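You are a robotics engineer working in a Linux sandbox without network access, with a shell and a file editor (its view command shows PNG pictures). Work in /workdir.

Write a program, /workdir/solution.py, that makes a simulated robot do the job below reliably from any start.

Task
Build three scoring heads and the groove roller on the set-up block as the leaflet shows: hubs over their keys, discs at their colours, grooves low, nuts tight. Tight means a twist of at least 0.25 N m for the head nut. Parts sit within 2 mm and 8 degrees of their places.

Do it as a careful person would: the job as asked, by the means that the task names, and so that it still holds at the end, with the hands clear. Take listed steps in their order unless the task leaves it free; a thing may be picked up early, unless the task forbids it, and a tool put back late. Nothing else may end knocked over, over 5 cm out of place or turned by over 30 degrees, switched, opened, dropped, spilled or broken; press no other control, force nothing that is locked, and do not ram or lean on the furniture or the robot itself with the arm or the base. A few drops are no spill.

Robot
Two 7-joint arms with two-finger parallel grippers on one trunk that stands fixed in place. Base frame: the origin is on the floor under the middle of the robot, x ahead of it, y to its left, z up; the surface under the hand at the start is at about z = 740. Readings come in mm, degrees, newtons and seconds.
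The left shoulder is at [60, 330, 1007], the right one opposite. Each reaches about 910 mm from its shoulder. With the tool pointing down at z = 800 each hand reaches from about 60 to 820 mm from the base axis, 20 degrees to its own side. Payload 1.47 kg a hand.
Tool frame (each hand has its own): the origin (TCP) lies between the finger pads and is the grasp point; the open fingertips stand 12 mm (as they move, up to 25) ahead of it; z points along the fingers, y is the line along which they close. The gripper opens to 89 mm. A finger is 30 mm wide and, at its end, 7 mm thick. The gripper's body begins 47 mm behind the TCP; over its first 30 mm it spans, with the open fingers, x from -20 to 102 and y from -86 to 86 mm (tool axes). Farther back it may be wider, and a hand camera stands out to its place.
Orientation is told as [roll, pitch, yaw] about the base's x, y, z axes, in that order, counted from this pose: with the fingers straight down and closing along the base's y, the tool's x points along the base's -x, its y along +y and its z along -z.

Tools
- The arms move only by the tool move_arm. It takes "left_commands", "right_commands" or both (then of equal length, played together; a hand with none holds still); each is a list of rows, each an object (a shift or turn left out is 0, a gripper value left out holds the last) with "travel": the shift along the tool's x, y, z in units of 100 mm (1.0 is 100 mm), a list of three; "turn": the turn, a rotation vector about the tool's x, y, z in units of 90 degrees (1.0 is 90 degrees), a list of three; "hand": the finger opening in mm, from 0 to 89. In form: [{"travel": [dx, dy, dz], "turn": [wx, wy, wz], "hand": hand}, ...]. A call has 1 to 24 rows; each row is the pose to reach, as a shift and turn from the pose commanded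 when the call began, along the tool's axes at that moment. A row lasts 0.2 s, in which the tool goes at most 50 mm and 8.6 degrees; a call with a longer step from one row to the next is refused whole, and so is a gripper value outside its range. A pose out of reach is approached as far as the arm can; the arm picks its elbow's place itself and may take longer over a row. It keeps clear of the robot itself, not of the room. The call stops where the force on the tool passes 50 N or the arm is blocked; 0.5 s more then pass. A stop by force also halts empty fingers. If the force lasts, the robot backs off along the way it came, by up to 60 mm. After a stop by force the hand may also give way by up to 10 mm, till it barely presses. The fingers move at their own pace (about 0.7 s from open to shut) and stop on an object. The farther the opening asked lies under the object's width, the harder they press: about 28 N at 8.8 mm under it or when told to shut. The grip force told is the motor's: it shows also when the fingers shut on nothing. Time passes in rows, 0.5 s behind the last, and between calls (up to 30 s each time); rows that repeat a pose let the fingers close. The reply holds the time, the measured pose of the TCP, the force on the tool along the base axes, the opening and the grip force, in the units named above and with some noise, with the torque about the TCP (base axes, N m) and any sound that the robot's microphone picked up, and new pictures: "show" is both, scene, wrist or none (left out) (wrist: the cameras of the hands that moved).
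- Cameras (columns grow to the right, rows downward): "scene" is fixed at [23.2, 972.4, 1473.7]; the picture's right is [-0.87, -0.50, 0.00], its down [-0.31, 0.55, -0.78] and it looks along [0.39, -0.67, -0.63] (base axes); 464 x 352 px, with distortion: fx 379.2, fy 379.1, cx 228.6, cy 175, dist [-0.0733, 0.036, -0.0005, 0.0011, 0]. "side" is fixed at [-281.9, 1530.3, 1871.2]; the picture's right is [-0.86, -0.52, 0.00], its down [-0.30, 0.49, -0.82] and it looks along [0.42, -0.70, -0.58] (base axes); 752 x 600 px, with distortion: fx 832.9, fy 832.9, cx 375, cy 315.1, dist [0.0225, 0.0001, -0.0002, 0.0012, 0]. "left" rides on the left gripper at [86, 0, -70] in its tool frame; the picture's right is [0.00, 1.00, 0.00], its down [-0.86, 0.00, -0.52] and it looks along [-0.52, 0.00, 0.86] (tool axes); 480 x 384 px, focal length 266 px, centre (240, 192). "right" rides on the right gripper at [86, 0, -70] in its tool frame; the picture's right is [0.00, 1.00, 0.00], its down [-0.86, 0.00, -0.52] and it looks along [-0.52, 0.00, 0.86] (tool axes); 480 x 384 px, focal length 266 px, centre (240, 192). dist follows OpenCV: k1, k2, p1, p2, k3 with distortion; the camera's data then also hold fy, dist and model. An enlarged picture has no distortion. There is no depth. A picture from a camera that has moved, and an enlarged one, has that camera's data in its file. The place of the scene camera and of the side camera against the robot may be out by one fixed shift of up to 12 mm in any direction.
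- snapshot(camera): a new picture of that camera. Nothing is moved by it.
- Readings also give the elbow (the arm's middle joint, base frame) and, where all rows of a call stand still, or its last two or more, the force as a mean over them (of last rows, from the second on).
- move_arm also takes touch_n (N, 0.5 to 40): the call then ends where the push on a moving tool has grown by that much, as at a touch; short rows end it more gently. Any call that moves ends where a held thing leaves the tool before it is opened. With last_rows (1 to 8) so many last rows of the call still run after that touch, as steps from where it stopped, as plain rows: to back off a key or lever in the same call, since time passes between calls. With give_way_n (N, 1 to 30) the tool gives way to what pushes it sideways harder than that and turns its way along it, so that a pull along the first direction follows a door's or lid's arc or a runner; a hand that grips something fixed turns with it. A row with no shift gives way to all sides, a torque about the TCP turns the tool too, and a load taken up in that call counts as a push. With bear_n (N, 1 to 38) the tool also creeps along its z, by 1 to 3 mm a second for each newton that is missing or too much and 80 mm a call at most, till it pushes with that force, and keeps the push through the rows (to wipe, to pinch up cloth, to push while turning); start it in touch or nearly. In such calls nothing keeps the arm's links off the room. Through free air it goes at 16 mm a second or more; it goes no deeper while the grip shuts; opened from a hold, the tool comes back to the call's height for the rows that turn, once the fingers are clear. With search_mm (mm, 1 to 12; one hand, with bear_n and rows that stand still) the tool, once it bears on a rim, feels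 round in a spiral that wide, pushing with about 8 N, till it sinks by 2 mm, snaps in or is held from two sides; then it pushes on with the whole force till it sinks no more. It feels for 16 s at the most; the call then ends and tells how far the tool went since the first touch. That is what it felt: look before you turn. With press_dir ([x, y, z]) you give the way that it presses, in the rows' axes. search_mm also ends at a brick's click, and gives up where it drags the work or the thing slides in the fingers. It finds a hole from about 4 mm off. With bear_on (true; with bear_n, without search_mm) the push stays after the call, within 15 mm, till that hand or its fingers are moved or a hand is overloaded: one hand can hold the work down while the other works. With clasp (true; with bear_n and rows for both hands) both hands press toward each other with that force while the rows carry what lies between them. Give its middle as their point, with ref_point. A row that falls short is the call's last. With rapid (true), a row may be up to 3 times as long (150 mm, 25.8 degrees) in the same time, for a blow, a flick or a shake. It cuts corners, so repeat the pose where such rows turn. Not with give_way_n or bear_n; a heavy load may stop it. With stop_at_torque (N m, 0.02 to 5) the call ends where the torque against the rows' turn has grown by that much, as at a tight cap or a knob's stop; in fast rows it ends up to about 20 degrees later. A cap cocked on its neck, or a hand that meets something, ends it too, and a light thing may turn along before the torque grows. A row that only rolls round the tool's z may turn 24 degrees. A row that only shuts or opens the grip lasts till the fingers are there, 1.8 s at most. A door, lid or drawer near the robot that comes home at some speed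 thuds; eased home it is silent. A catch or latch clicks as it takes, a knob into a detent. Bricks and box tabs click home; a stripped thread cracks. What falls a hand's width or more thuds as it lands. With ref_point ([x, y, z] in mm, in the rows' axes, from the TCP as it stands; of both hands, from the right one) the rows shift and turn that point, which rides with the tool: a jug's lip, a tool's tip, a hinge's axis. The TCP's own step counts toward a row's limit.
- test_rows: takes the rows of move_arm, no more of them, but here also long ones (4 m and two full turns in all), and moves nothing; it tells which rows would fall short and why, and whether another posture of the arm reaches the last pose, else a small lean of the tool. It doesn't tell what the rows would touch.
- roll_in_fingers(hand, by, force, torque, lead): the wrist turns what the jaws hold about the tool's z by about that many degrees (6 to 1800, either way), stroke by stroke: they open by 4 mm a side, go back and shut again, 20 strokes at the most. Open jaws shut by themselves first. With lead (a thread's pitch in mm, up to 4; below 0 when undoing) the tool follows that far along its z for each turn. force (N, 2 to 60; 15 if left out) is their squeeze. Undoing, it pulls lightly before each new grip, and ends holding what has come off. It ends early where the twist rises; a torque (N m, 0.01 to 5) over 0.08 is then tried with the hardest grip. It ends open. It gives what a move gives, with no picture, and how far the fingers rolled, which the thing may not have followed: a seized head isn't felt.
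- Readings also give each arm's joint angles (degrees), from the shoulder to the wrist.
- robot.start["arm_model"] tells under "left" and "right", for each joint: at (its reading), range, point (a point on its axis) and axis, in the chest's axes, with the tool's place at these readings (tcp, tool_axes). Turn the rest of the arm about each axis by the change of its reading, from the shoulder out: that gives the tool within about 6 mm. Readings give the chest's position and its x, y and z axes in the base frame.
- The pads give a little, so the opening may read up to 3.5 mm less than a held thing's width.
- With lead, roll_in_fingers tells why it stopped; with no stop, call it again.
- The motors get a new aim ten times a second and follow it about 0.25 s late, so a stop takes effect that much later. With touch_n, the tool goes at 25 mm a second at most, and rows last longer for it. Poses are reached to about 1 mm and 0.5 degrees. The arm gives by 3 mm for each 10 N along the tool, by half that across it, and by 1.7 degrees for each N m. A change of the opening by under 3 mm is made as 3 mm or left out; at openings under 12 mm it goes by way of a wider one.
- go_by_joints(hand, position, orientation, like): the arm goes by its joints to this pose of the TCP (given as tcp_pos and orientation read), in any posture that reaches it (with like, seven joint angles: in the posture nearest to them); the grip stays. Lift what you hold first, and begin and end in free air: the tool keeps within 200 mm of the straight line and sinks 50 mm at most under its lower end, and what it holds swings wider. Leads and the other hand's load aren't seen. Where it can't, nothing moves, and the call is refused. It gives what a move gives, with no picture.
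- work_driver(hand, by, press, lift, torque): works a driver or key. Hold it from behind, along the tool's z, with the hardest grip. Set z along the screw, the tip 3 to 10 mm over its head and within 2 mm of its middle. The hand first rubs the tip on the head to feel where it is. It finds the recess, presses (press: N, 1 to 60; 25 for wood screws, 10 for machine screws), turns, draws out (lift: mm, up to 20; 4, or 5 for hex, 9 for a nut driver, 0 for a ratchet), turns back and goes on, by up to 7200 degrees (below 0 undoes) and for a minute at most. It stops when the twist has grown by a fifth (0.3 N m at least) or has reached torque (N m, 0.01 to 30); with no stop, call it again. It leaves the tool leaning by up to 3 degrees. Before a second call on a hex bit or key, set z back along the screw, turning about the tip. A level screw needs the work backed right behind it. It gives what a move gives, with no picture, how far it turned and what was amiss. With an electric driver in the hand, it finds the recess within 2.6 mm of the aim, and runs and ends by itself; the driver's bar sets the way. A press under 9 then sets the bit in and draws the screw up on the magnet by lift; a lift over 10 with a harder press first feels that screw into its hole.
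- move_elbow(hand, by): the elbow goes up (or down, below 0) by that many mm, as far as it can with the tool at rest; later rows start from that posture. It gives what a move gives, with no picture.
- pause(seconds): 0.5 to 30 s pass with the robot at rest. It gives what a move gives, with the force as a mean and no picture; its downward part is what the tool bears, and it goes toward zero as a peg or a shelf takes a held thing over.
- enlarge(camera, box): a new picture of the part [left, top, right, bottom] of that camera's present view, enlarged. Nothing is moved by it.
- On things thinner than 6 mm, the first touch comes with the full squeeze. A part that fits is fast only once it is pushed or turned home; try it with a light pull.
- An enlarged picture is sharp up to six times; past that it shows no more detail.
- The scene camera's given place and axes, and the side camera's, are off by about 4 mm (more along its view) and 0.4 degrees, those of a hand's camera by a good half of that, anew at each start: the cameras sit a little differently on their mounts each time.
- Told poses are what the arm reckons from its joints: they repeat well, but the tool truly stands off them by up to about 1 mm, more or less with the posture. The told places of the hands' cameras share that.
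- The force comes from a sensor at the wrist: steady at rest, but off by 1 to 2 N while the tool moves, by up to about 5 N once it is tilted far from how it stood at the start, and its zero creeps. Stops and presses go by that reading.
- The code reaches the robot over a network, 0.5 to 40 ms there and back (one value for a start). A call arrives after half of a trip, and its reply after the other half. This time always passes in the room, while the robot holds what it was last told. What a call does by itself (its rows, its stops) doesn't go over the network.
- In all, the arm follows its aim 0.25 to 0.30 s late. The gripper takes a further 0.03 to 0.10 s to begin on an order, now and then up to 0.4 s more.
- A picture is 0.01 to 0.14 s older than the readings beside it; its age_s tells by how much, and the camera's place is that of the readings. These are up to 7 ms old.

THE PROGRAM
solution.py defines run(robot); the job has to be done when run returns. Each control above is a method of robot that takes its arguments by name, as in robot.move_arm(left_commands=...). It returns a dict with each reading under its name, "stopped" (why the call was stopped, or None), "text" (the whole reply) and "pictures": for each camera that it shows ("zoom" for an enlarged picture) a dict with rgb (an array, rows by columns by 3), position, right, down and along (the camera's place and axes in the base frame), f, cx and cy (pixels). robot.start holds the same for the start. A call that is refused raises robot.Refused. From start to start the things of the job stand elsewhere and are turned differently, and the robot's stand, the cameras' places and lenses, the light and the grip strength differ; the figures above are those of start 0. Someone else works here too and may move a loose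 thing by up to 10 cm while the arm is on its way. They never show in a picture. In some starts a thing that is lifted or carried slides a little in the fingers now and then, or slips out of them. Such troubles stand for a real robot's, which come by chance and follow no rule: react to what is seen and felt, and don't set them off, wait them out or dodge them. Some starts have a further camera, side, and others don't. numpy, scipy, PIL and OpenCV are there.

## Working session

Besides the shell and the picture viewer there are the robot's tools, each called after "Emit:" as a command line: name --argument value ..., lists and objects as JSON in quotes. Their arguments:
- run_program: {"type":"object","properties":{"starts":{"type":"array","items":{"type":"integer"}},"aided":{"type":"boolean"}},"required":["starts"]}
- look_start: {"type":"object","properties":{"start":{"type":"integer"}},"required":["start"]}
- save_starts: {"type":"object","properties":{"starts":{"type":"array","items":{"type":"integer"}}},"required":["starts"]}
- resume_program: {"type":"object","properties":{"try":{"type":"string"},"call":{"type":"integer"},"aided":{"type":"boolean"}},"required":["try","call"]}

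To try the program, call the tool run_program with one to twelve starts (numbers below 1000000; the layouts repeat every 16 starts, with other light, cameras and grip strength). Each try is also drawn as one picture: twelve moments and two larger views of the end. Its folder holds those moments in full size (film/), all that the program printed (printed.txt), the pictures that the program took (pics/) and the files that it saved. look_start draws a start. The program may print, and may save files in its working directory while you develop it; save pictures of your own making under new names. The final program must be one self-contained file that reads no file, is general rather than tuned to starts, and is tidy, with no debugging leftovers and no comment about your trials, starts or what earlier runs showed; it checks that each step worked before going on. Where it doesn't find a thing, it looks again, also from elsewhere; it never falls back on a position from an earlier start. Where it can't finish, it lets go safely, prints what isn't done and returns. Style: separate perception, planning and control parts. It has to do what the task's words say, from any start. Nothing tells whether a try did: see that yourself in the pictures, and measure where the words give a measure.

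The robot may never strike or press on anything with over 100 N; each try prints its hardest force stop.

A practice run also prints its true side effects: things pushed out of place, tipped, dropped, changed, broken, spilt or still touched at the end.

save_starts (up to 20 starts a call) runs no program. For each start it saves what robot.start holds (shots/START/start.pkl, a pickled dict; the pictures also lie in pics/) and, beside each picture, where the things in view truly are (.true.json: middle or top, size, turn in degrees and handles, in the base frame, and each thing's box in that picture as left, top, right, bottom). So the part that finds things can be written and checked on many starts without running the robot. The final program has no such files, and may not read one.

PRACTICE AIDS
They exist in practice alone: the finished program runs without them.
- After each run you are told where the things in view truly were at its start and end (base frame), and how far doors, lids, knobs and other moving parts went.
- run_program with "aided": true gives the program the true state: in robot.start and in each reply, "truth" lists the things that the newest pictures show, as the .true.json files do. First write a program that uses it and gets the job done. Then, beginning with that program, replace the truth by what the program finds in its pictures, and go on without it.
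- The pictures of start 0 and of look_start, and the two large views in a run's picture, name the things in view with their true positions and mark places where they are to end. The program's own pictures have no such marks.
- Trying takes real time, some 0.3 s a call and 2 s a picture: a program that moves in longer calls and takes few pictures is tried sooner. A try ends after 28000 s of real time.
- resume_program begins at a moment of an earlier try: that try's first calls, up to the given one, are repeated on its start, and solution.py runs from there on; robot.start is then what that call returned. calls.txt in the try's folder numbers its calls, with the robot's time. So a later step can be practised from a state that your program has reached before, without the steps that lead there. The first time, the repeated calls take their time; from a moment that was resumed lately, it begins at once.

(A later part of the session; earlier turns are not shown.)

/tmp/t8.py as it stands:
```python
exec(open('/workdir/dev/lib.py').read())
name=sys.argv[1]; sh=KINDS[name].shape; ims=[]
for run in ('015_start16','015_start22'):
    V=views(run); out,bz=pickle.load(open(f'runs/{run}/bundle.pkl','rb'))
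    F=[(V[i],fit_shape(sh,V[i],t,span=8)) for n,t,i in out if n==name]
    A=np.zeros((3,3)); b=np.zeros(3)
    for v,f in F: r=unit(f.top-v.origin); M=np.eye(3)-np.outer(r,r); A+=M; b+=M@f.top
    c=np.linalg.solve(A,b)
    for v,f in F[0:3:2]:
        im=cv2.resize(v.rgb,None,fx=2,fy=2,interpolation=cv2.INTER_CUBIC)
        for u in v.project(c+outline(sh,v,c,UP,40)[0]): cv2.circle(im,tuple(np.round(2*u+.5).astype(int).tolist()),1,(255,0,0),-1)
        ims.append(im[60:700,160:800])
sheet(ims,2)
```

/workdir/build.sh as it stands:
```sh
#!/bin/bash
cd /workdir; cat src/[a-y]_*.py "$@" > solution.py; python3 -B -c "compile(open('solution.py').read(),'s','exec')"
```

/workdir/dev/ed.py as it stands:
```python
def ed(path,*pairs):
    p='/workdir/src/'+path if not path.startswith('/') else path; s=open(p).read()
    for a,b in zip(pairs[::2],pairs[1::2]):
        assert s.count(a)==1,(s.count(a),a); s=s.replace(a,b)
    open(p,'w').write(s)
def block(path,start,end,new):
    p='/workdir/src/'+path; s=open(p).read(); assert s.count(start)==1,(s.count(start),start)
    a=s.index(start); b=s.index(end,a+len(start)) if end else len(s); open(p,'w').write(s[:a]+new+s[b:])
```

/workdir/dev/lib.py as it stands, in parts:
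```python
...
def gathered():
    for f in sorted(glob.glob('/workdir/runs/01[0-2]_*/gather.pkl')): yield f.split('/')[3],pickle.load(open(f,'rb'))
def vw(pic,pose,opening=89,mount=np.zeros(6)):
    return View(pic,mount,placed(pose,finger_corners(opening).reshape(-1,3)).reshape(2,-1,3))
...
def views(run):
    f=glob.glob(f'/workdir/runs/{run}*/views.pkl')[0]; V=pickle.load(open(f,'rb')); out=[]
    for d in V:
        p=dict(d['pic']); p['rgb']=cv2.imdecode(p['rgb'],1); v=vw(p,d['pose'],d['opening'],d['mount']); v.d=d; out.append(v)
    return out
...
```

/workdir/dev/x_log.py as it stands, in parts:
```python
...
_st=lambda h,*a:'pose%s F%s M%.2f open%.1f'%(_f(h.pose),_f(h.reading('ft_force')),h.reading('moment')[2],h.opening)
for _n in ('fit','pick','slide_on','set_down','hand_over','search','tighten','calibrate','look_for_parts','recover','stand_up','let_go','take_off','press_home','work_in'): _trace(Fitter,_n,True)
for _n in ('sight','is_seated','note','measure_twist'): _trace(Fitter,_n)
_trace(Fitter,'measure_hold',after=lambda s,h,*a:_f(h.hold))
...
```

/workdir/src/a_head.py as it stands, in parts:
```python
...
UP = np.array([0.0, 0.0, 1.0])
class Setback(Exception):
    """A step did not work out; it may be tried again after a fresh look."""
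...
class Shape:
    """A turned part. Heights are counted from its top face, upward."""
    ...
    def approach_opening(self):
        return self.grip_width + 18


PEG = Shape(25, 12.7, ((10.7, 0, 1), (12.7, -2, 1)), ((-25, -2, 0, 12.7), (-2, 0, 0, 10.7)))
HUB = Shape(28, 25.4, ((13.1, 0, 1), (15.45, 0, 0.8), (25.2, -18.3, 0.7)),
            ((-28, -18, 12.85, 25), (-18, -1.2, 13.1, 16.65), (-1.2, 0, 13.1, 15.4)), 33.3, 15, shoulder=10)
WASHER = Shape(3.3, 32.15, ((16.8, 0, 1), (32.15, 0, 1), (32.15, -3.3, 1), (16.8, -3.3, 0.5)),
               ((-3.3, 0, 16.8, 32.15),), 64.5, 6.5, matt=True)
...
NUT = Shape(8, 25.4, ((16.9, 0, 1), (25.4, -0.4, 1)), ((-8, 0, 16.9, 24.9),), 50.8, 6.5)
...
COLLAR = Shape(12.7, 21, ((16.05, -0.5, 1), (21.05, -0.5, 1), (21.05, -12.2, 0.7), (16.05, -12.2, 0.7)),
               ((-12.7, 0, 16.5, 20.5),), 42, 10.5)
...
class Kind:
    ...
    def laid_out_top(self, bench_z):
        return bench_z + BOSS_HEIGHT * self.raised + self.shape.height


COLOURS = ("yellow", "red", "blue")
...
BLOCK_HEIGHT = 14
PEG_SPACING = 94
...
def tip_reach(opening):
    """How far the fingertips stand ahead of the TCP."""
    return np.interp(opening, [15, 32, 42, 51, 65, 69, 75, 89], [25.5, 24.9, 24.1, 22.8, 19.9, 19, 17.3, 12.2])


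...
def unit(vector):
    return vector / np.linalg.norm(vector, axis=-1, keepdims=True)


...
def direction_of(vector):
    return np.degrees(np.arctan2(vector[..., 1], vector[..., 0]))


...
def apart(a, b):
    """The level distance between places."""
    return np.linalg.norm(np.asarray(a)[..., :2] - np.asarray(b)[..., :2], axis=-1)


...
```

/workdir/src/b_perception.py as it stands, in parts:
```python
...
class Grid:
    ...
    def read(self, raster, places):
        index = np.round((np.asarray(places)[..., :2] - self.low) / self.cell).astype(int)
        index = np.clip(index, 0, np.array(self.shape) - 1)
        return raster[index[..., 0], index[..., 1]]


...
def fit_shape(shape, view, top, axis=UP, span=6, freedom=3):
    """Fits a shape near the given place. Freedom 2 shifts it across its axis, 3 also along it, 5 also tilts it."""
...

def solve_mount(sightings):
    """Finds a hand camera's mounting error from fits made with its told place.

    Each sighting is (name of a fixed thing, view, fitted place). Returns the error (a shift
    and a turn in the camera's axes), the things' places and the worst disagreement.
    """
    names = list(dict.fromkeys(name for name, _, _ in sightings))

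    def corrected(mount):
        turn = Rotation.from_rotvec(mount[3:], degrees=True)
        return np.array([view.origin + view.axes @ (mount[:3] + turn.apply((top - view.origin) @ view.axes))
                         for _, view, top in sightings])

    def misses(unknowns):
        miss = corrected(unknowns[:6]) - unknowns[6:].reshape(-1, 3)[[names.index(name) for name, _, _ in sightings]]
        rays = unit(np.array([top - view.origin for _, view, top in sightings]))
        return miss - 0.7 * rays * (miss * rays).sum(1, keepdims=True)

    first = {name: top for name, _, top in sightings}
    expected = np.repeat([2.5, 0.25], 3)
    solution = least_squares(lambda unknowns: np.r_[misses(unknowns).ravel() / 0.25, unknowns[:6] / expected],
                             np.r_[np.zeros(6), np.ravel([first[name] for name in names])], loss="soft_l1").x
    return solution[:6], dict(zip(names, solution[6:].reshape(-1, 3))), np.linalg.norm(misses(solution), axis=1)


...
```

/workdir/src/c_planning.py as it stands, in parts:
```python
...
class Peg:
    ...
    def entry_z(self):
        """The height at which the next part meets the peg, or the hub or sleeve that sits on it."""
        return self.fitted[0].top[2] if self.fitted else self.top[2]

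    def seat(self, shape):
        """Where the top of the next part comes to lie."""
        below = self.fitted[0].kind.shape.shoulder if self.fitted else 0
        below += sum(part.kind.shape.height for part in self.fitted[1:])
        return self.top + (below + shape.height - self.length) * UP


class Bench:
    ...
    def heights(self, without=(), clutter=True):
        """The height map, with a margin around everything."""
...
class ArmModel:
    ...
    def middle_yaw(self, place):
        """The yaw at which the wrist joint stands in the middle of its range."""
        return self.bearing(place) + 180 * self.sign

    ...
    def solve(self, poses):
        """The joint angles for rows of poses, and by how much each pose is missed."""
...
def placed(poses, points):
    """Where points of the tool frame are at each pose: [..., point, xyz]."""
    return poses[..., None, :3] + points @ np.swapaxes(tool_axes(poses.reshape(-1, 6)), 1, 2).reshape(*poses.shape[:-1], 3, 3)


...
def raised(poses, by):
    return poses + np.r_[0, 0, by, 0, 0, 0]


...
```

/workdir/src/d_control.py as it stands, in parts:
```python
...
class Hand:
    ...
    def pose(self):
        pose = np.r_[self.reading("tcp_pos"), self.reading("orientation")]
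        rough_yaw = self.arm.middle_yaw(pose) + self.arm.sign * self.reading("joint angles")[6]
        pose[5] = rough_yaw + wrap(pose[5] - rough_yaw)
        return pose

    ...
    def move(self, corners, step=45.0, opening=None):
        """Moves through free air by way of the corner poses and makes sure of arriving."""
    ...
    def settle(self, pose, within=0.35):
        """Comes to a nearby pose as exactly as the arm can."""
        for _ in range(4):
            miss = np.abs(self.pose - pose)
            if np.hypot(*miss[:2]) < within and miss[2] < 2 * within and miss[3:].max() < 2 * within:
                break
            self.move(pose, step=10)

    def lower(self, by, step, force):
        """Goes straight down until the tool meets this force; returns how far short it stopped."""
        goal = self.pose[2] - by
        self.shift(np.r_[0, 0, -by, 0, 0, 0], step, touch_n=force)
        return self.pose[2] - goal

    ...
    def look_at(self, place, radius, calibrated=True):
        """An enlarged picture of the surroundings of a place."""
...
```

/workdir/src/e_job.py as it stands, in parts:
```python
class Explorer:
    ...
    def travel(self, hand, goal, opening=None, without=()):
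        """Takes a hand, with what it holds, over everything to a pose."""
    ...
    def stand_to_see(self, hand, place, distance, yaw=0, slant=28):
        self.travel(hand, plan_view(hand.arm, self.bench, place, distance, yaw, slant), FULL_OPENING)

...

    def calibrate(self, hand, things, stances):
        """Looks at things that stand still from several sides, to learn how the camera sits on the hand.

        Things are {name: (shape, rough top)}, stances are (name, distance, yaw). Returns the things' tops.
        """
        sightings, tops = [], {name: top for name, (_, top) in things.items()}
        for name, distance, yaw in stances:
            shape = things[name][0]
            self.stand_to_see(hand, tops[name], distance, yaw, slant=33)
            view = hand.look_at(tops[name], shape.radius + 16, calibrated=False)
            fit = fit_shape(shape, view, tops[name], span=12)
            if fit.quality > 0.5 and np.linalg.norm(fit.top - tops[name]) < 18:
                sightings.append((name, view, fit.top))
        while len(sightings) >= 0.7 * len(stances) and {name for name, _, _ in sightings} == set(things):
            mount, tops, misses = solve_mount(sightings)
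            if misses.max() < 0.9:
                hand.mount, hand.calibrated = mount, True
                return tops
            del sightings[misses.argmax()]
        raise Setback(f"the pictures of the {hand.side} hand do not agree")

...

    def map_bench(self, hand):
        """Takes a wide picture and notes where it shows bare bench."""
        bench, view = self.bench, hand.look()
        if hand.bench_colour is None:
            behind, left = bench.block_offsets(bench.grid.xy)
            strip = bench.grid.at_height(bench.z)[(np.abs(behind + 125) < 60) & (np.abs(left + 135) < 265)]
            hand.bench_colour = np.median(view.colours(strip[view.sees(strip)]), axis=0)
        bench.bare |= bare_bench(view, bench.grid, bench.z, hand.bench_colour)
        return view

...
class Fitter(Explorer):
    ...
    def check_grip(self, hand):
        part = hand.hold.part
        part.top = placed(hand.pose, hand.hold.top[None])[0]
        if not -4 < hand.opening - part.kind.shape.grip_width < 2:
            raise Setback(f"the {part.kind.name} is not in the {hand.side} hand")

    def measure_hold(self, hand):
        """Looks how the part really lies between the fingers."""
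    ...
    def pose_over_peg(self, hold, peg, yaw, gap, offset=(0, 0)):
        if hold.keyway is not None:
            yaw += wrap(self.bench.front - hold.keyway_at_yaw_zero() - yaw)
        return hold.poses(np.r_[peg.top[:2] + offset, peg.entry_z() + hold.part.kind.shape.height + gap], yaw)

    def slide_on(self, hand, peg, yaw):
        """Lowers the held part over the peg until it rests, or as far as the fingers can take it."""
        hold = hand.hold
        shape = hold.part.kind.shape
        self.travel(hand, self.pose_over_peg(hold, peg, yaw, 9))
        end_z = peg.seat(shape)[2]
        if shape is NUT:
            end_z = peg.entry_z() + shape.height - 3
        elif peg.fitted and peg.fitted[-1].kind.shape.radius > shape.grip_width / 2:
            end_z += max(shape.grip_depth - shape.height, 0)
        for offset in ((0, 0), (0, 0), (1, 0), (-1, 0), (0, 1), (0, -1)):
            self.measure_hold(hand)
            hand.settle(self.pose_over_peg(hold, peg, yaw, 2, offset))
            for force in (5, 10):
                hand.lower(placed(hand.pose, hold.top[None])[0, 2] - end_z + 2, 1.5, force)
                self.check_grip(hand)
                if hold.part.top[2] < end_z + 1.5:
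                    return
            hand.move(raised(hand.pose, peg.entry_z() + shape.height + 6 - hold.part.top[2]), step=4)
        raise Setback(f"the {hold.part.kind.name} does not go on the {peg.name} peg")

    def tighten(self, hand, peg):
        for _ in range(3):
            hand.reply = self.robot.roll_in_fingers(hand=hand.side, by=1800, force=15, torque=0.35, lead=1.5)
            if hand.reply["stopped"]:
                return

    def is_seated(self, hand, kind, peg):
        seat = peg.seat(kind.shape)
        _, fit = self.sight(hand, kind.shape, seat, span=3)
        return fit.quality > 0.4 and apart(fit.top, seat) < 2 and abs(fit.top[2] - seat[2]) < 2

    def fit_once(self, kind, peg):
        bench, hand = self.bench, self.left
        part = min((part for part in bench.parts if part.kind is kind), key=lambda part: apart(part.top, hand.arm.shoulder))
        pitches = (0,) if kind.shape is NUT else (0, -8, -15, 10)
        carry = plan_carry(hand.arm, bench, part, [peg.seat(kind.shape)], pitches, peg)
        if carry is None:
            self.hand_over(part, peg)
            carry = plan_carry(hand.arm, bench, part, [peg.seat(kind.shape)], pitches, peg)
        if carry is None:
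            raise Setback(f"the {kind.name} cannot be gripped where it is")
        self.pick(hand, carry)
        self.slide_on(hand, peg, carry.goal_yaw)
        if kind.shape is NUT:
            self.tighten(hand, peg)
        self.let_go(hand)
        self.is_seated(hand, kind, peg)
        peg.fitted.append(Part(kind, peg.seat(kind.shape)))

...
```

View /tmp/a.png

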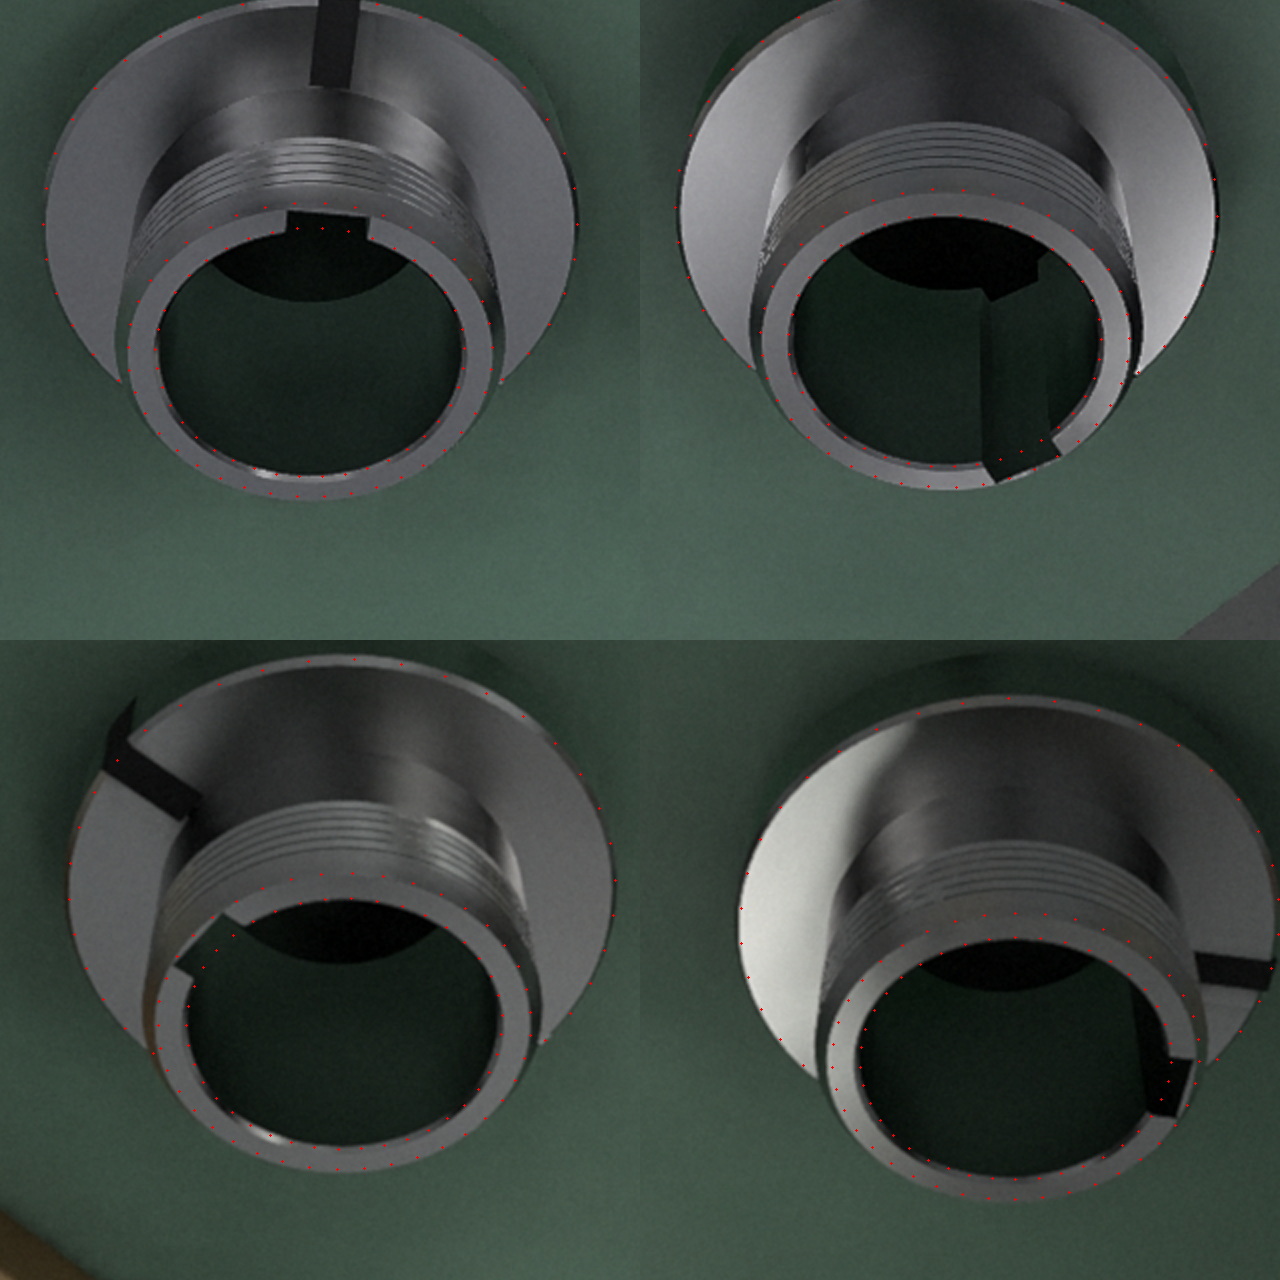

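```bash
cd /workdir && nproc && cat > /tmp/t9.py <<'E'
exec(open('/workdir/dev/lib.py').read())
import dataclasses
D={}
for run in ('015_start16','015_start19','015_start22'):
    D[run]=(views(run),)+pickle.load(open(f'runs/{run}/bundle.pkl','rb'))
G=[(vw(pic,d['pose']),n,top) for name,g in gathered() for d in g['data'] for n,top,yaw,pic in d['zooms']]
def ev(name,sh):
    al=[];q=[];z=[]
    for run,(V,out,bz) in D.items():
        F=[(V[i],fit_shape(sh,V[i],t,span=8)) for n,t,i in out if n==name]
        A=np.zeros((3,3)); b=np.zeros(3)
        for v,f in F: r=unit(f.top-v.origin); M=np.eye(3)-np.outer(r,r); A+=M; b+=M@f.top
        c=np.linalg.solve(A,b); z.append(c[2]-bz-sh.height)
        al+=[100*(f.top-c)@unit(c-v.origin)/np.linalg.norm(c-v.origin) for v,f in F]; q+=[f.quality for v,f in F]
    qq=[fit_shape(sh,v,top,span=12).quality for v,n,top in G if n==name]
    print(sh.edges,'\n   al %.2f sd %.2f max %.1f q %.2f min %.2f far q %.2f min %.2f'%(np.mean(al),np.std(al),np.abs(al).max(),np.mean(q),min(q),np.mean(qq),min(qq)),np.round(z,1))
sol=((-28,-18.5,12.85,25.35),(-18.5,-18,12.85,24.9),(-18,-3,12.85,16.65),(-3,-1.5,12.85,16),(-1.5,-.5,12.85,15.4),(-.5,0,13.3,15.4))
for e in (((12.85,-.5,1),(15.45,0,.8),(25.4,-18.5,.8)),((12.9,-.4,1),(15.45,0,.8),(25.4,-18.4,1)),((12.9,-.4,1),(13.3,0,.6),(15.45,0,.8),(25.4,-18.4,1)),((12.9,-.3,1),(15.45,0,.8),(25.3,-18.3,1)),((12.9,0,1),(15.45,0,.8),(25.4,-18.3,1))):
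    ev('hub',dataclasses.replace(HUB,edges=e,solids=sol))
E
python3 /tmp/t9.py; python3 /tmp/t8.py sleeve
```

```text
2
((12.85, -0.5, 1), (15.45, 0, 0.8), (25.4, -18.5, 0.8)) 
   al -0.45 sd 0.25 max 1.0 q 0.79 min 0.70 far q 0.73 min 0.59 [-0.1 -0.5 -5.5]
((12.9, -0.4, 1), (15.45, 0, 0.8), (25.4, -18.4, 1)) 
   al -0.35 sd 0.44 max 1.1 q 0.78 min 0.59 far q 0.73 min 0.53 [-0.1 -0.6 -5.5]
((12.9, -0.4, 1), (13.3, 0, 0.6), (15.45, 0, 0.8), (25.4, -18.4, 1)) 
   al -0.14 sd 0.47 max 1.2 q 0.71 min 0.59 far q 0.67 min 0.44 [-0.1 -0.6 -5.4]
((12.9, -0.3, 1), (15.45, 0, 0.8), (25.3, -18.3, 1)) 
   al -0.22 sd 0.66 max 1.2 q 0.73 min 0.54 far q 0.68 min 0.43 [-0.3 -0.7 -5.5]
((12.9, 0, 1), (15.45, 0, 0.8), (25.4, -18.3, 1)) 
   al -0.29 sd 0.61 max 1.5 q 0.66 min 0.58 far q 0.66 min 0.56 [-0.5 -0.9 -5.7]
```

View /tmp/a.png

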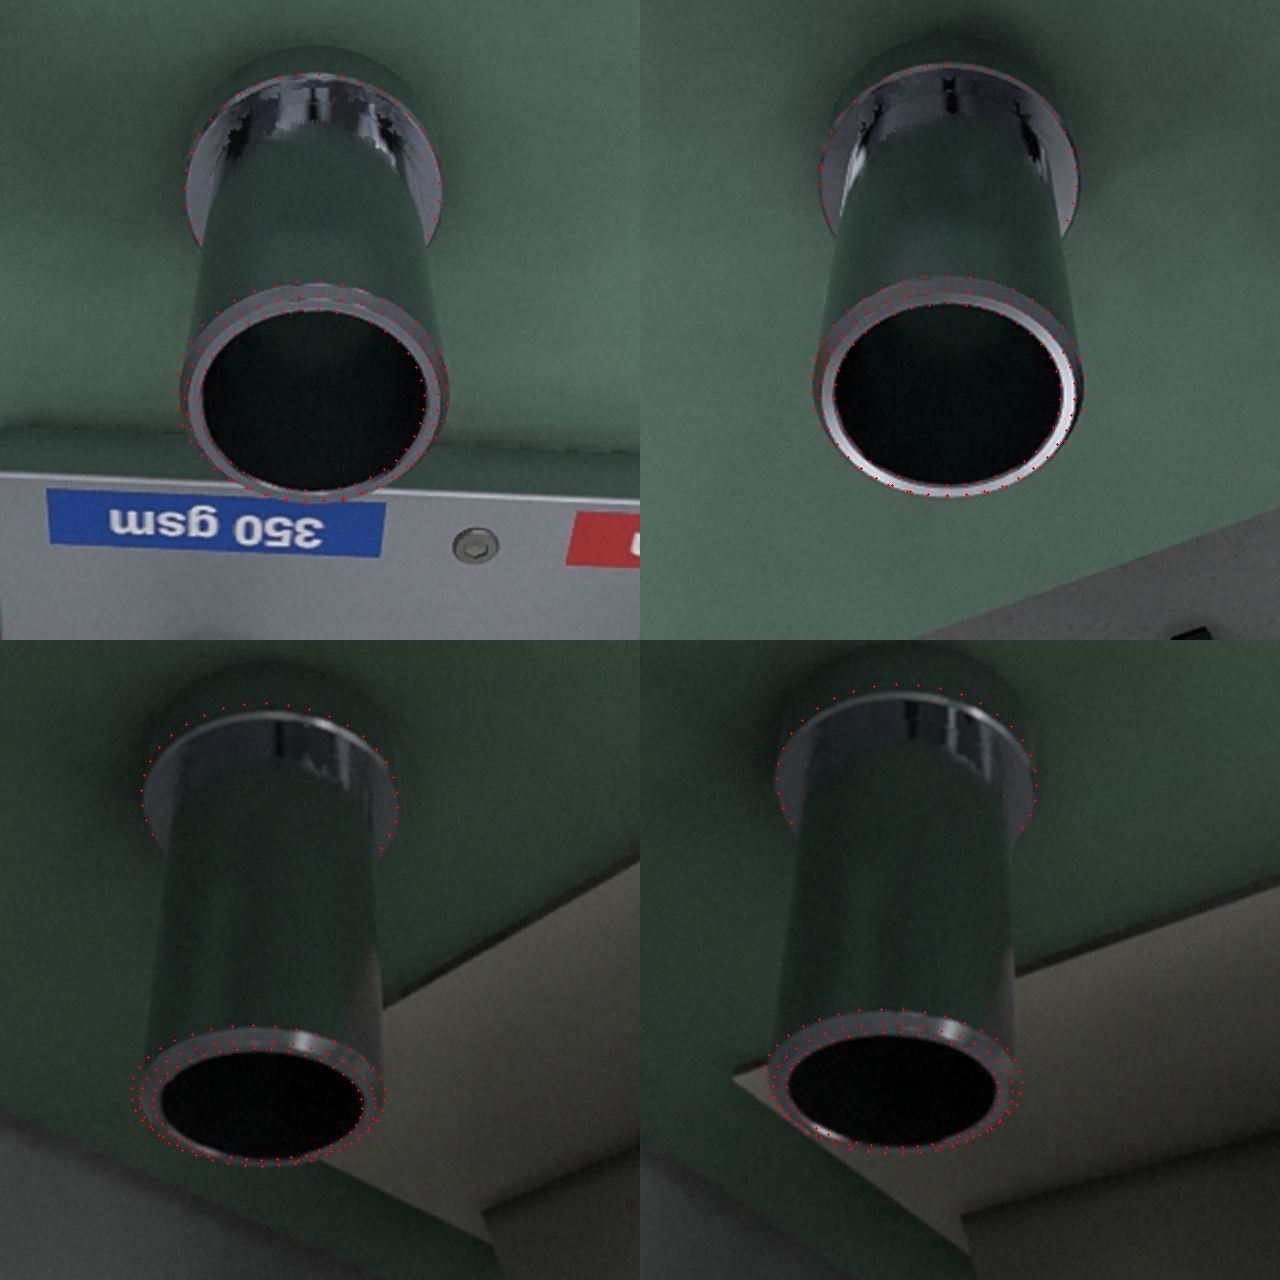

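```bash
cd /workdir && cat > /tmp/e2.py <<'E'
exec(open('/workdir/dev/ed.py').read())
block('a_head.py','HUB = Shape(','WASHER = Shape','''HUB = Shape(28, 25.4, ((12.9, -0.5, 1), (15.5, 0, 0.8), (25.45, -18.5, 0.8)),
            ((-28, -18.5, 12.9, 25.4), (-18.5, -18, 12.9, 24.9), (-18, -3, 12.9, 16.65), (-3, -1.5, 12.9, 16),
             (-1.5, -0.5, 12.9, 15.4), (-0.5, 0, 13.3, 15.4)), 33.3, 15, shoulder=10)
''')
ed('a_head.py','''        return self.grip_width + 18
''','''        return self.grip_width + 18

    @property
    def thin(self):
        """So thin that it swings between the pads at the least push."""
        return self.height < 5
''')
ed('b_perception.py','def solve_mount(sightings):','def solve_mount(sightings, heights):',
'''    Each sighting is (name of a fixed thing, view, fitted place). Returns the error (a shift
    and a turn in the camera's axes), the things' places and the worst disagreement.
''','''    Each sighting is (name of a fixed thing, view, fitted place); heights are the things' true
    heights as far as known. Returns the error (a shift and a turn in the camera's axes), the
    things' places and how far each sighting disagrees.
''','''    first = {name: top for name, _, top in sightings}
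    expected = np.repeat([2.5, 0.25], 3)
    solution = least_squares(lambda unknowns: np.r_[misses(unknowns).ravel() / 0.25, unknowns[:6] / expected],
                             np.r_[np.zeros(6), np.ravel([first[name] for name in names])], loss="soft_l1").x
''','''    def surprises(unknowns):
        off_height = [unknowns[8 + 3 * names.index(name)] - z for name, z in heights.items()]
        return np.r_[misses(unknowns).ravel() / 0.25, np.array(off_height) / 0.1, unknowns[:6] / np.repeat([2.5, 0.25], 3)]

    rough = {name: top for name, _, top in sightings}
    solution = least_squares(surprises, np.r_[np.zeros(6), np.ravel([rough[name] for name in names])], loss="soft_l1").x
''')
block('e_job.py','    def calibrate(self, hand, things','    def map_bench','''    def sight_from_all_sides(self, hand, things, stances):
        """Looks at things, {name: (shape, rough top)}, from stances, (name, distance, yaw), with the camera as told."""
        sightings = []
        for name, distance, yaw in stances:
            shape, top = things[name]
            self.stand_to_see(hand, top, distance, yaw, slant=33)
            view = hand.look_at(top, shape.radius + 16, calibrated=False)
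            fit = fit_shape(shape, view, top, span=12)
            if fit.quality > 0.5 and np.linalg.norm(fit.top - top) < 18:
                sightings.append((name, view, fit.top))
        while len(sightings) >= 0.7 * len(stances) and {name for name, _, _ in sightings} == set(things):
            misses = solve_mount(sightings, {})[2]
            if misses.max() < 0.9:
                return sightings
            del sightings[misses.argmax()]
        raise Setback(f"the pictures of the {hand.side} hand do not agree")

    def feel_height(self, hand, place):
        """The height of a flat spot, by a light touch with the fingertips."""
        opening = 14
        self.travel(hand, np.r_[place + (tip_reach(opening) + 14) * UP, 0, 0, hand.pose[5]], opening)
        if hand.lower(28, 1.5, 3) < 2:
            raise Setback("the peg is not where it was seen")
        height = hand.pose[2] - tip_reach(opening)
        hand.move(raised(hand.pose, 15))
        return height

    def measure_pegs(self):
        """Measures the pegs, and with them how the left camera sits on its hand."""
        bench, hand = self.bench, self.left
        left, middle, right = sorted(COLOURS, key=lambda colour: -bench.pegs[colour].top[1])
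        stances = [(middle, 280, 20), (middle, 280, 200), (middle, 170, 280), (middle, 170, 190), (middle, 170, 100),
                   (left, 170, 105), (right, 170, 95), ("tall", 180, 60), ("tall", 150, 10),
                   (right, 170, 20), (left, 170, 20), (middle, 170, 20)]
        sightings = self.sight_from_all_sides(hand, {name: (PEG, peg.top) for name, peg in bench.pegs.items()}, stances)
        tops = solve_mount(sightings, {})[1]
        if max(abs(apart(tops[end], tops[middle]) - PEG_SPACING) for end in (left, right)) > 6:
            raise Setback("these are not the block's pegs")
        hand.mount, tops, _ = solve_mount(sightings, {middle: self.feel_height(hand, tops[middle])})
        hand.calibrated = True
        for name, peg in bench.pegs.items():
            peg.top = tops[name]
        bench.middle, bench.front = tops[middle], direction_of(tops[left] - tops[right]) + 90
        bench.z = np.mean([peg.top[2] - peg.length for peg in bench.pegs.values()]) - BLOCK_HEIGHT

    def calibrate_right(self):
        """Learns how the right camera sits on its hand, from a part that stands near."""
        hand = self.right
        for part in sorted((part for part in self.bench.parts if part.kind.shape in (NUT, HUB, COLLAR)),
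                           key=lambda part: apart(part.top, hand.arm.shoulder) + 150 * (part.kind.shape is not NUT))[:4]:
            stances = [("part", distance, hand.arm.middle_yaw(part.top) + turn)
                       for distance, turn in ((190, 150), (190, 60), (190, -30), (190, -120), (280, 0), (280, 150))]
            try:
                sightings = self.sight_from_all_sides(hand, {"part": (part.kind.shape, part.top)}, stances)
            except Setback:
                continue
            hand.mount, tops, _ = solve_mount(sightings, {"part": part.kind.laid_out_top(self.bench.z)})
            hand.calibrated, part.top = True, tops["part"]
            return

''')
block('e_job.py','    def slide_on(self','    def tighten','''    def slide_on(self, hand, peg, yaw):
        """Lowers the held part over the peg until it rests, or as far as the fingers can take it."""
        hold = hand.hold
        shape = hold.part.kind.shape
        self.travel(hand, self.pose_over_peg(hold, peg, yaw, 9))
        if shape.thin:
            self.measure_hold(hand)
            hand.settle(self.pose_over_peg(hold, peg, yaw, 2))
            hand.lower(3.8, 1, 2.5)
            return self.check_grip(hand)
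        end_z = peg.entry_z() + shape.height - 3 if shape is NUT else peg.seat(shape)[2]
        for offset in ((0, 0), (0, 0), (1, 0), (-1, 0), (0, 1), (0, -1)):
            self.measure_hold(hand)
            hand.settle(self.pose_over_peg(hold, peg, yaw, 2, offset))
            for force in (5, 10):
                hand.lower(placed(hand.pose, hold.top[None])[0, 2] - end_z + 2, 1.5, force)
                self.check_grip(hand)
                if hold.part.top[2] < end_z + 1.5:
                    return
            hand.move(raised(hand.pose, peg.entry_z() + shape.height + 6 - hold.part.top[2]), step=4)
        raise Setback(f"the {hold.part.kind.name} does not go on the {peg.name} peg")

''')
ed('e_job.py','''        self.is_seated(hand, kind, peg)
''','''        if not self.is_seated(hand, kind, peg):
            print("not seated", kind.name, peg.name)
''')
ed('/workdir/dev/x_log.py',"'calibrate',","'measure_pegs','calibrate_right',","('sight','is_seated',","('sight','is_seated','feel_height',")
E
python3 /tmp/e2.py; ./build.sh dev/x_log.py
```

```text
(no output)
```

Emit:
run_program --starts '[16,22,2]'

```text
start 16: the program ran to its end; ended at 131 s after 93 calls; force stops 0; side effects: none; picture: runs/016_start16/film.png
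truly, at the start (base frame, mm): head hub middle [403.0, 60.0, 754.0], turned -109.0 degrees; head washer middle [412.0, 629.0, 759.0], turned -87.0 degrees; yellow head disc middle [613.0, 543.0, 758.0], turned -87.0 degrees; head washer middle [418.0, 531.0, 759.0], turned -87.0 degrees; head hub middle [470.0, -59.0, 754.0], turned 20.0 degrees; head washer middle [423.0, 433.0, 759.0], turned -87.0 degrees; red head disc middle [619.0, 445.0, 758.0], turned -17.0 degrees; head washer middle [510.0, 635.0, 759.0], turned -87.0 degrees; head hub middle [428.0, -138.0, 754.0], turned 105.0 degrees; head washer middle [516.0, 537.0, 759.0], turned -87.0 degrees; blue head disc middle [608.0, 640.0, 758.0], turned 53.0 degrees; head washer middle [521.0, 439.0, 759.0], turned -87.0 degrees; bearing sleeve middle [437.0, 140.0, 773.0], turned -160.0 degrees; groove roller middle [656.0, -142.0, 760.0], turned 128.0 degrees; end collar middle [695.0, -237.0, 746.0], turned -58.0 degrees; head nut middle [563.0, 6.0, 761.0], turned -94.0 degrees
truly, at the end (base frame, mm): head hub middle [547.0, 314.0, 768.0], turned -90.0 degrees; head washer middle [412.0, 629.0, 759.0], turned -87.0 degrees; yellow head disc middle [613.0, 543.0, 758.0], turned -87.0 degrees; head washer middle [418.0, 531.0, 759.0], turned -87.0 degrees; head hub middle [498.0, 31.0, 754.0], turned -11.0 degrees; head washer middle [423.0, 433.0, 759.0], turned -87.0 degrees; red head disc middle [619.0, 445.0, 758.0], turned -17.0 degrees; head washer middle [510.0, 635.0, 759.0], turned -87.0 degrees; head hub middle [428.0, -138.0, 754.0], turned 105.0 degrees; head washer middle [516.0, 537.0, 759.0], turned -87.0 degrees; blue head disc middle [608.0, 640.0, 758.0], turned 53.0 degrees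; head washer middle [521.0, 439.0, 759.0], turned -87.0 degrees; bearing sleeve middle [437.0, 140.0, 773.0], turned -160.0 degrees; groove roller middle [656.0, -142.0, 760.0], turned 128.0 degrees; end collar middle [695.0, -237.0, 746.0], turned -58.0 degrees; head nut middle [563.0, 6.0, 761.0], turned -94.0 degrees
hub for the red peg: the left hand did not arrive (stopped in row 9 (left hand): the held thing left the tool; the commanded pose is now the measured one)
Stopped: the left hand did not arrive (stopped in row 9 (left hand): the held thing left the tool; the commanded pose is now the measured one). Not done: hub on the red peg, hub on the blue peg, washer on the yellow peg, washer on the red peg, washer on the blue peg, yellow disc on the yellow peg, red disc on the red peg, blue disc on the blue peg, washer on the yellow peg, washer on the red peg, washer on the blue peg, nut on the yellow peg, nut on the red peg, nut on the blue peg, sleeve on the tall peg, roller on the tall peg, collar on the tall peg

start 22: the program ran to its end; ended at 332 s after 262 calls; force stops 0; side effects: none; picture: runs/016_start22/film.png
truly, at the start (base frame, mm): head hub middle [425.0, -28.0, 754.0], turned 31.0 degrees; head washer middle [400.0, 487.0, 759.0], turned -83.0 degrees; yellow head disc middle [606.0, 414.0, 758.0], turned -83.0 degrees; head washer middle [412.0, 389.0, 759.0], turned -83.0 degrees; head hub middle [417.0, -131.0, 754.0], turned -103.0 degrees; head washer middle [424.0, 292.0, 759.0], turned -83.0 degrees; red head disc middle [618.0, 316.0, 758.0], turned -13.0 degrees; head washer middle [497.0, 499.0, 759.0], turned -83.0 degrees; head hub middle [441.0, -215.0, 754.0], turned 8.0 degrees; head washer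 middle [509.0, 402.0, 759.0], turned -83.0 degrees; blue head disc middle [594.0, 511.0, 758.0], turned 57.0 degrees; head washer middle [521.0, 304.0, 759.0], turned -83.0 degrees; bearing sleeve middle [816.0, -127.0, 773.0], turned -43.0 degrees; groove roller middle [637.0, -193.0, 760.0], turned -115.0 degrees; end collar middle [611.0, -71.0, 746.0], turned -37.0 degrees; head nut middle [531.0, -92.0, 761.0], turned -91.0 degrees
truly, at the end (base frame, mm): head hub middle [547.0, 214.0, 768.0], turned -90.0 degrees; head washer middle [547.0, 26.0, 765.0], turned -135.0 degrees; yellow head disc middle [547.0, 214.0, 768.0], turned -105.0 degrees; head washer middle [547.0, 214.0, 765.0], turned -105.0 degrees; head hub middle [547.0, 120.0, 768.0], turned -90.0 degrees; head washer middle [547.0, 120.0, 765.0], turned -100.0 degrees; red head disc middle [547.0, 120.0, 768.0], turned -36.0 degrees; head washer middle [504.0, 383.0, 758.0], turned -87.0 degrees; head hub middle [547.0, 26.0, 768.0], turned -90.0 degrees; head washer middle [547.0, 214.0, 771.0], turned -103.0 degrees; blue head disc middle [547.0, 26.0, 768.0], turned 6.0 degrees; head washer middle [547.0, 120.0, 771.0], turned -97.0 degrees; groove roller middle [637.0, -193.0, 760.0], turned -115.0 degrees; end collar middle [611.0, -71.0, 746.0], turned -37.0 degrees; head nut middle [531.0, -92.0, 761.0], turned -91.0 degrees; head nut middle [529.0, -180.0, 761.0], turned -91.0 degrees
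washer for the blue peg: the left hand did not arrive (stopped in row 8 (left hand): the held thing left the tool; the commanded pose is now the measured one)
Stopped: the left hand did not arrive (stopped in row 8 (left hand): the held thing left the tool; the commanded pose is now the measured one). Not done: washer on the blue peg, nut on the yellow peg, nut on the red peg, nut on the blue peg, sleeve on the tall peg, roller on the tall peg, collar on the tall peg

start 2: the program ran to its end; ended at 1127 s after 524 calls; force stops 0; side effects: none; picture: runs/016_start2/film.png
truly, at the start (base frame, mm): head hub middle [471.0, -66.0, 754.0], turned 153.0 degrees; head washer middle [464.0, 493.0, 759.0], turned -90.0 degrees; yellow head disc middle [661.0, 395.0, 758.0], turned -90.0 degrees; head washer middle [465.0, 395.0, 759.0], turned -90.0 degrees; head hub middle [493.0, -206.0, 754.0], turned 134.0 degrees; head washer middle [465.0, 297.0, 759.0], turned -90.0 degrees; red head disc middle [661.0, 297.0, 758.0], turned -20.0 degrees; head washer middle [562.0, 493.0, 759.0], turned -90.0 degrees; head hub middle [557.0, -376.0, 754.0], turned 13.0 degrees; head washer middle [563.0, 395.0, 759.0], turned -90.0 degrees; blue head disc middle [660.0, 493.0, 758.0], turned 50.0 degrees; head washer middle [563.0, 297.0, 759.0], turned -90.0 degrees; bearing sleeve middle [464.0, 13.0, 773.0], turned -136.0 degrees; groove roller middle [873.0, -210.0, 760.0], turned 155.0 degrees; end collar middle [852.0, -341.0, 746.0], turned 92.0 degrees; head nut middle [695.0, -122.0, 761.0], turned -88.0 degrees
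truly, at the end (base frame, mm): head hub middle [597.0, 164.0, 768.0], turned -93.0 degrees; head washer middle [597.0, -24.0, 765.0], turned -149.0 degrees; yellow head disc middle [597.0, 164.0, 768.0], turned -119.0 degrees; head washer middle [597.0, 70.0, 765.0], turned -130.0 degrees; head hub middle [597.0, -24.0, 768.0], turned -92.0 degrees; head washer middle [597.0, 164.0, 765.0], turned -110.0 degrees; red head disc middle [597.0, 70.0, 768.0], turned -46.0 degrees; head washer middle [597.0, -24.0, 771.0], turned -145.0 degrees; head hub middle [597.0, 70.0, 768.0], turned -93.0 degrees; head washer middle [598.0, 70.0, 771.0], turned -130.0 degrees; blue head disc middle [597.0, -24.0, 768.0], turned -2.0 degrees; head washer middle [597.0, 164.0, 771.0], turned -110.0 degrees; bearing sleeve middle [691.0, 23.0, 787.0], turned -132.0 degrees; groove roller middle [692.0, 23.0, 787.0], turned 133.0 degrees; end collar middle [691.0, 23.0, 813.0], turned 25.0 degrees; head nut middle [597.0, 164.0, 777.0], turned 165.0 degrees
hub for the red peg: the hub is no longer where it was
```

```bash
cd /workdir && grep -vE "identify|note|keyway_dir|look_for" runs/016_start16/log.txt | cut -c1-210 | tail -32; echo; tail -14 runs/016_start22/log.txt | cut -c1-210; grep -h -A1 feel_height runs/016_start*/log.txt | cut -c1-100; grep -h -B2 feel_height runs/016_start*/log.txt | grep lower | cut -c1-150
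```

```text
  69   86.0 >fit  hub yellow-peg
  69   86.0  plan_carry   hub[402.2 59.7 767.6] key161 ([546.4 314.1 781.3]) (0, -8, -15, 10) yellow-peg = carry c0.2 hub[402.2 59.7 767.6] key161 hold[0.0 0.0 9.8] ax[0.000 0.000 -1.000] yaw2 -> [546.4 314.1 7
  69   86.0  >pick  left carry c0.2 hub[402.2 59.7 767.6] key161 hold[0.0 0.0 9.8] ax[0.000 0.000 -1.000] yaw2 -> [546.4 314.1 781.3] yaw23
  72   94.3   sight  left hub [402.2 59.7 767.6] = (V43, fit[403.1 59.9 767.4] lean0.0 q0.80) 
  73   95.6   settle left [402.9 59.9 802.4 0.0 0.0 1.7] = None miss[0.314 0.329 0.186 0.200 0.100 -0.098]
  74   98.0   lower left 25.19 3 5 = -0.01 pose[402.8 60.3 777.4 0.2 0.1 1.6] F[0.200 -0.100 0.200] M0.00 open50.7
  75   98.0   sight  left hub [402.9 59.9 767.6] = (V44, fit[402.3 60.1 767.4] lean0.0 q0.80) 
  76   99.4   set_opening left 23.30 = None pose[402.9 60.3 777.5 0.2 0.1 1.6] F[0.600 -0.200 0.300] M-0.01 open32.8
  77  100.6   lower left -12 4 20 = 0.00 pose[402.7 60.1 789.5 0.2 0.1 1.6] F[-0.400 -0.200 -1.000] M-0.01 open32.8
  77  100.6  >slide_on  left yellow-peg 23.15
  79  104.7   sight  left hub [546.6 314.5 814.7] [-0.000 0.006 1.000] = (V45, fit[547.0 315.0 814.4] ax[0.005 0.007 1.000] lean0.5 q0.77) 
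  79  104.7   measure_hold  left = None hold[0.2 0.4 10.2] ax[0.002 0.003 -1.000]
  80  105.8   settle left [546.8 313.9 818.6 0.2 0.1 21.7] = None miss[-0.238 0.023 0.123 0.300 0.000 0.241]
  81  110.3   lower left 29.12 1.50 5 = 1.52 pose[547.2 313.9 791.1 0.3 0.1 21.8] F[-0.5 0.4 2.7] M-0.01 open32.8
  81  110.3  >let_go  left
  82  112.5   set_opening left 47.30 = None pose[547.2 313.8 791.2 0.4 0.1 21.8] F[0.000 0.200 0.000] M-0.01 open47.2
  84  113.9  sight  left hub [546.4 314.1 781.3] = (V46, fit[546.9 314.2 781.4] lean0.0 q0.84) 
  84  113.9  is_seated  left hub yellow-peg = True 
  84  113.9 >fit  hub red-peg
  84  113.9  plan_carry   hub[471.8 -60.5 767.6] key-70 ([546.4 220.0 781.7]) (0, -8, -15, 10) red-peg = carry c1.2 hub[471.8 -60.5 767.6] key-70 hold[0.0 0.0 9.8] ax[0.000 0.000 -1.000] yaw122 -> [546.4 220.0 
  84  113.9  >pick  left carry c1.2 hub[471.8 -60.5 767.6] key-70 hold[0.0 0.0 9.8] ax[0.000 0.000 -1.000] yaw122 -> [546.4 220.0 781.7] yaw12
  86  118.4   sight  left hub [471.8 -60.5 767.6] = (V47, fit[469.9 -59.2 767.6] lean0.0 q0.71) 
  87  119.7   settle left [469.9 -59.2 802.4 0.0 0.0 121.5] = None miss[0.202 0.283 -0.214 -0.100 -0.200 -0.025]
  88  122.2   lower left 24.79 3 5 = 0.09 pose[470.5 -58.9 777.5 -0.1 -0.2 121.5] F[-0.200 0.300 0.200] M-0.01 open51.1
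  89  122.2   sight  left hub [469.9 -59.2 767.6] = (V48, fit[469.6 -59.0 767.8] lean0.0 q0.77) 
  90  123.8   set_opening left 23.30 = None pose[470.4 -58.8 778.0 -0.1 -0.2 121.5] F[-0.400 -0.300 0.400] M0.00 open32.8
  91  125.0   lower left -12 4 20 = -0.50 pose[470.5 -58.7 789.5 -0.1 -0.2 121.5] F[0.0 0.0 -1.3] M0.00 open32.8
  91  125.0  >slide_on  left red-peg 12.26
  92  127.4     ~move_arm stopped in row 9 (left hand): the held thing left the tool; the commanded pose is now the measured one
  92  127.4   !slide_on  Setback('the left hand did not arrive (stopped in row 9 (left hand): the held thing left the tool; the commanded pose is now the measured one)')
  92  127.4  !fit  Setback('the left hand did not arrive (stopped in row 9 (left hand): the held thing left the tool; the commanded pose is now the measured one)')
  93  131.1 end

 253  317.6  >pick  left carry c0.6 washer[496.9 499.0 759.7] hold[0.0 0.0 13.5] ax[0.000 0.000 -1.000] yaw46 -> [546.9 26.5 772.5] yaw-7
 255  321.4   sight  left washer [496.9 499.0 759.7] = (V89, fit[497.1 498.9 760.4] lean0.0 q0.82) 
 255  321.4   note  washer[496.9 499.0 759.7] V89 fit[497.1 498.9 760.4] lean0.0 q0.82 = None 
 256  322.6   settle left [497.4 499.2 789.8 0.0 0.0 46.2] = None miss[0.560 -0.131 0.047 0.100 0.000 -0.055]
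 257  324.4   lower left 16.55 3 5 = -0.05 pose[498.0 499.0 773.2 0.1 0.0 46.0] F[-0.200 -0.100 0.000] M0.01 open82.5
 258  324.4   sight  left washer [497.4 499.2 759.7] = (V90, fit[496.9 499.0 760.1] lean0.0 q0.69) 
 258  324.4   note  washer[497.4 499.2 759.7] V90 fit[496.9 499.0 760.1] lean0.0 q0.69 = None 
 259  325.9   set_opening left 54.50 = None pose[498.1 499.0 773.4 0.2 -0.1 46.0] F[-0.300 -0.400 0.000] M0.01 open64.0
 260  327.1   lower left -12 4 20 = 0.10 pose[498.2 499.2 785.5 0.1 -0.1 46.1] F[-0.600 -0.400 -0.800] M0.00 open64.0
 260  327.1  >slide_on  left blue-peg -6.93
 261  329.2     ~move_arm stopped in row 8 (left hand): the held thing left the tool; the commanded pose is now the measured one
 261  329.2   !slide_on  Setback('the left hand did not arrive (stopped in row 8 (left hand): the held thing left the tool; the commanded pose is now the measured one)')
 261  329.2  !fit  Setback('the left hand did not arrive (stopped in row 8 (left hand): the held thing left the tool; the commanded pose is now the measured one)')
 262  332.3 end
  33   52.8  feel_height  left [546.4 220.0 782.4] = 778.70 
  33   52.8  solve_mount ((red, V2, [544.5 218.1 781.6]), (red, V3, [548.7 222.2 782.5]), (red, V4, 
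--
  33   54.3  feel_height  left [597.0 70.4 781.1] = 778.80 
  33   54.3  solve_mount ((red, V2, [595.9 68.6 780.2]), (red, V3, [598.7 72.3 781.6]), (red, V4, [5
--
  33   50.7  feel_height  left [547.0 120.4 779.1] = 778.40 
  33   50.7  solve_mount ((red, V2, [545.7 120.6 778.0]), (red, V3, [549.0 120.3 778.8]), (red, V4, 
  32   51.9  lower left 28 1.50 3 = 10.60 pose[546.8 220.4 804.2 0.1 -0.2 22.2] F[-0.100 0.500 0.700] M0.00 open13.7
  32   53.3  lower left 28 1.50 3 = 11.20 pose[598.0 69.6 804.3 0.0 -0.1 18.8] F[-0.2 -0.2 1.2] M0.01 open14.0
  32   49.8  lower left 28 1.50 3 = 13.30 pose[547.5 120.6 803.9 -0.2 -0.3 21.5] F[0.000 0.000 0.000] M0.01 open13.7
```

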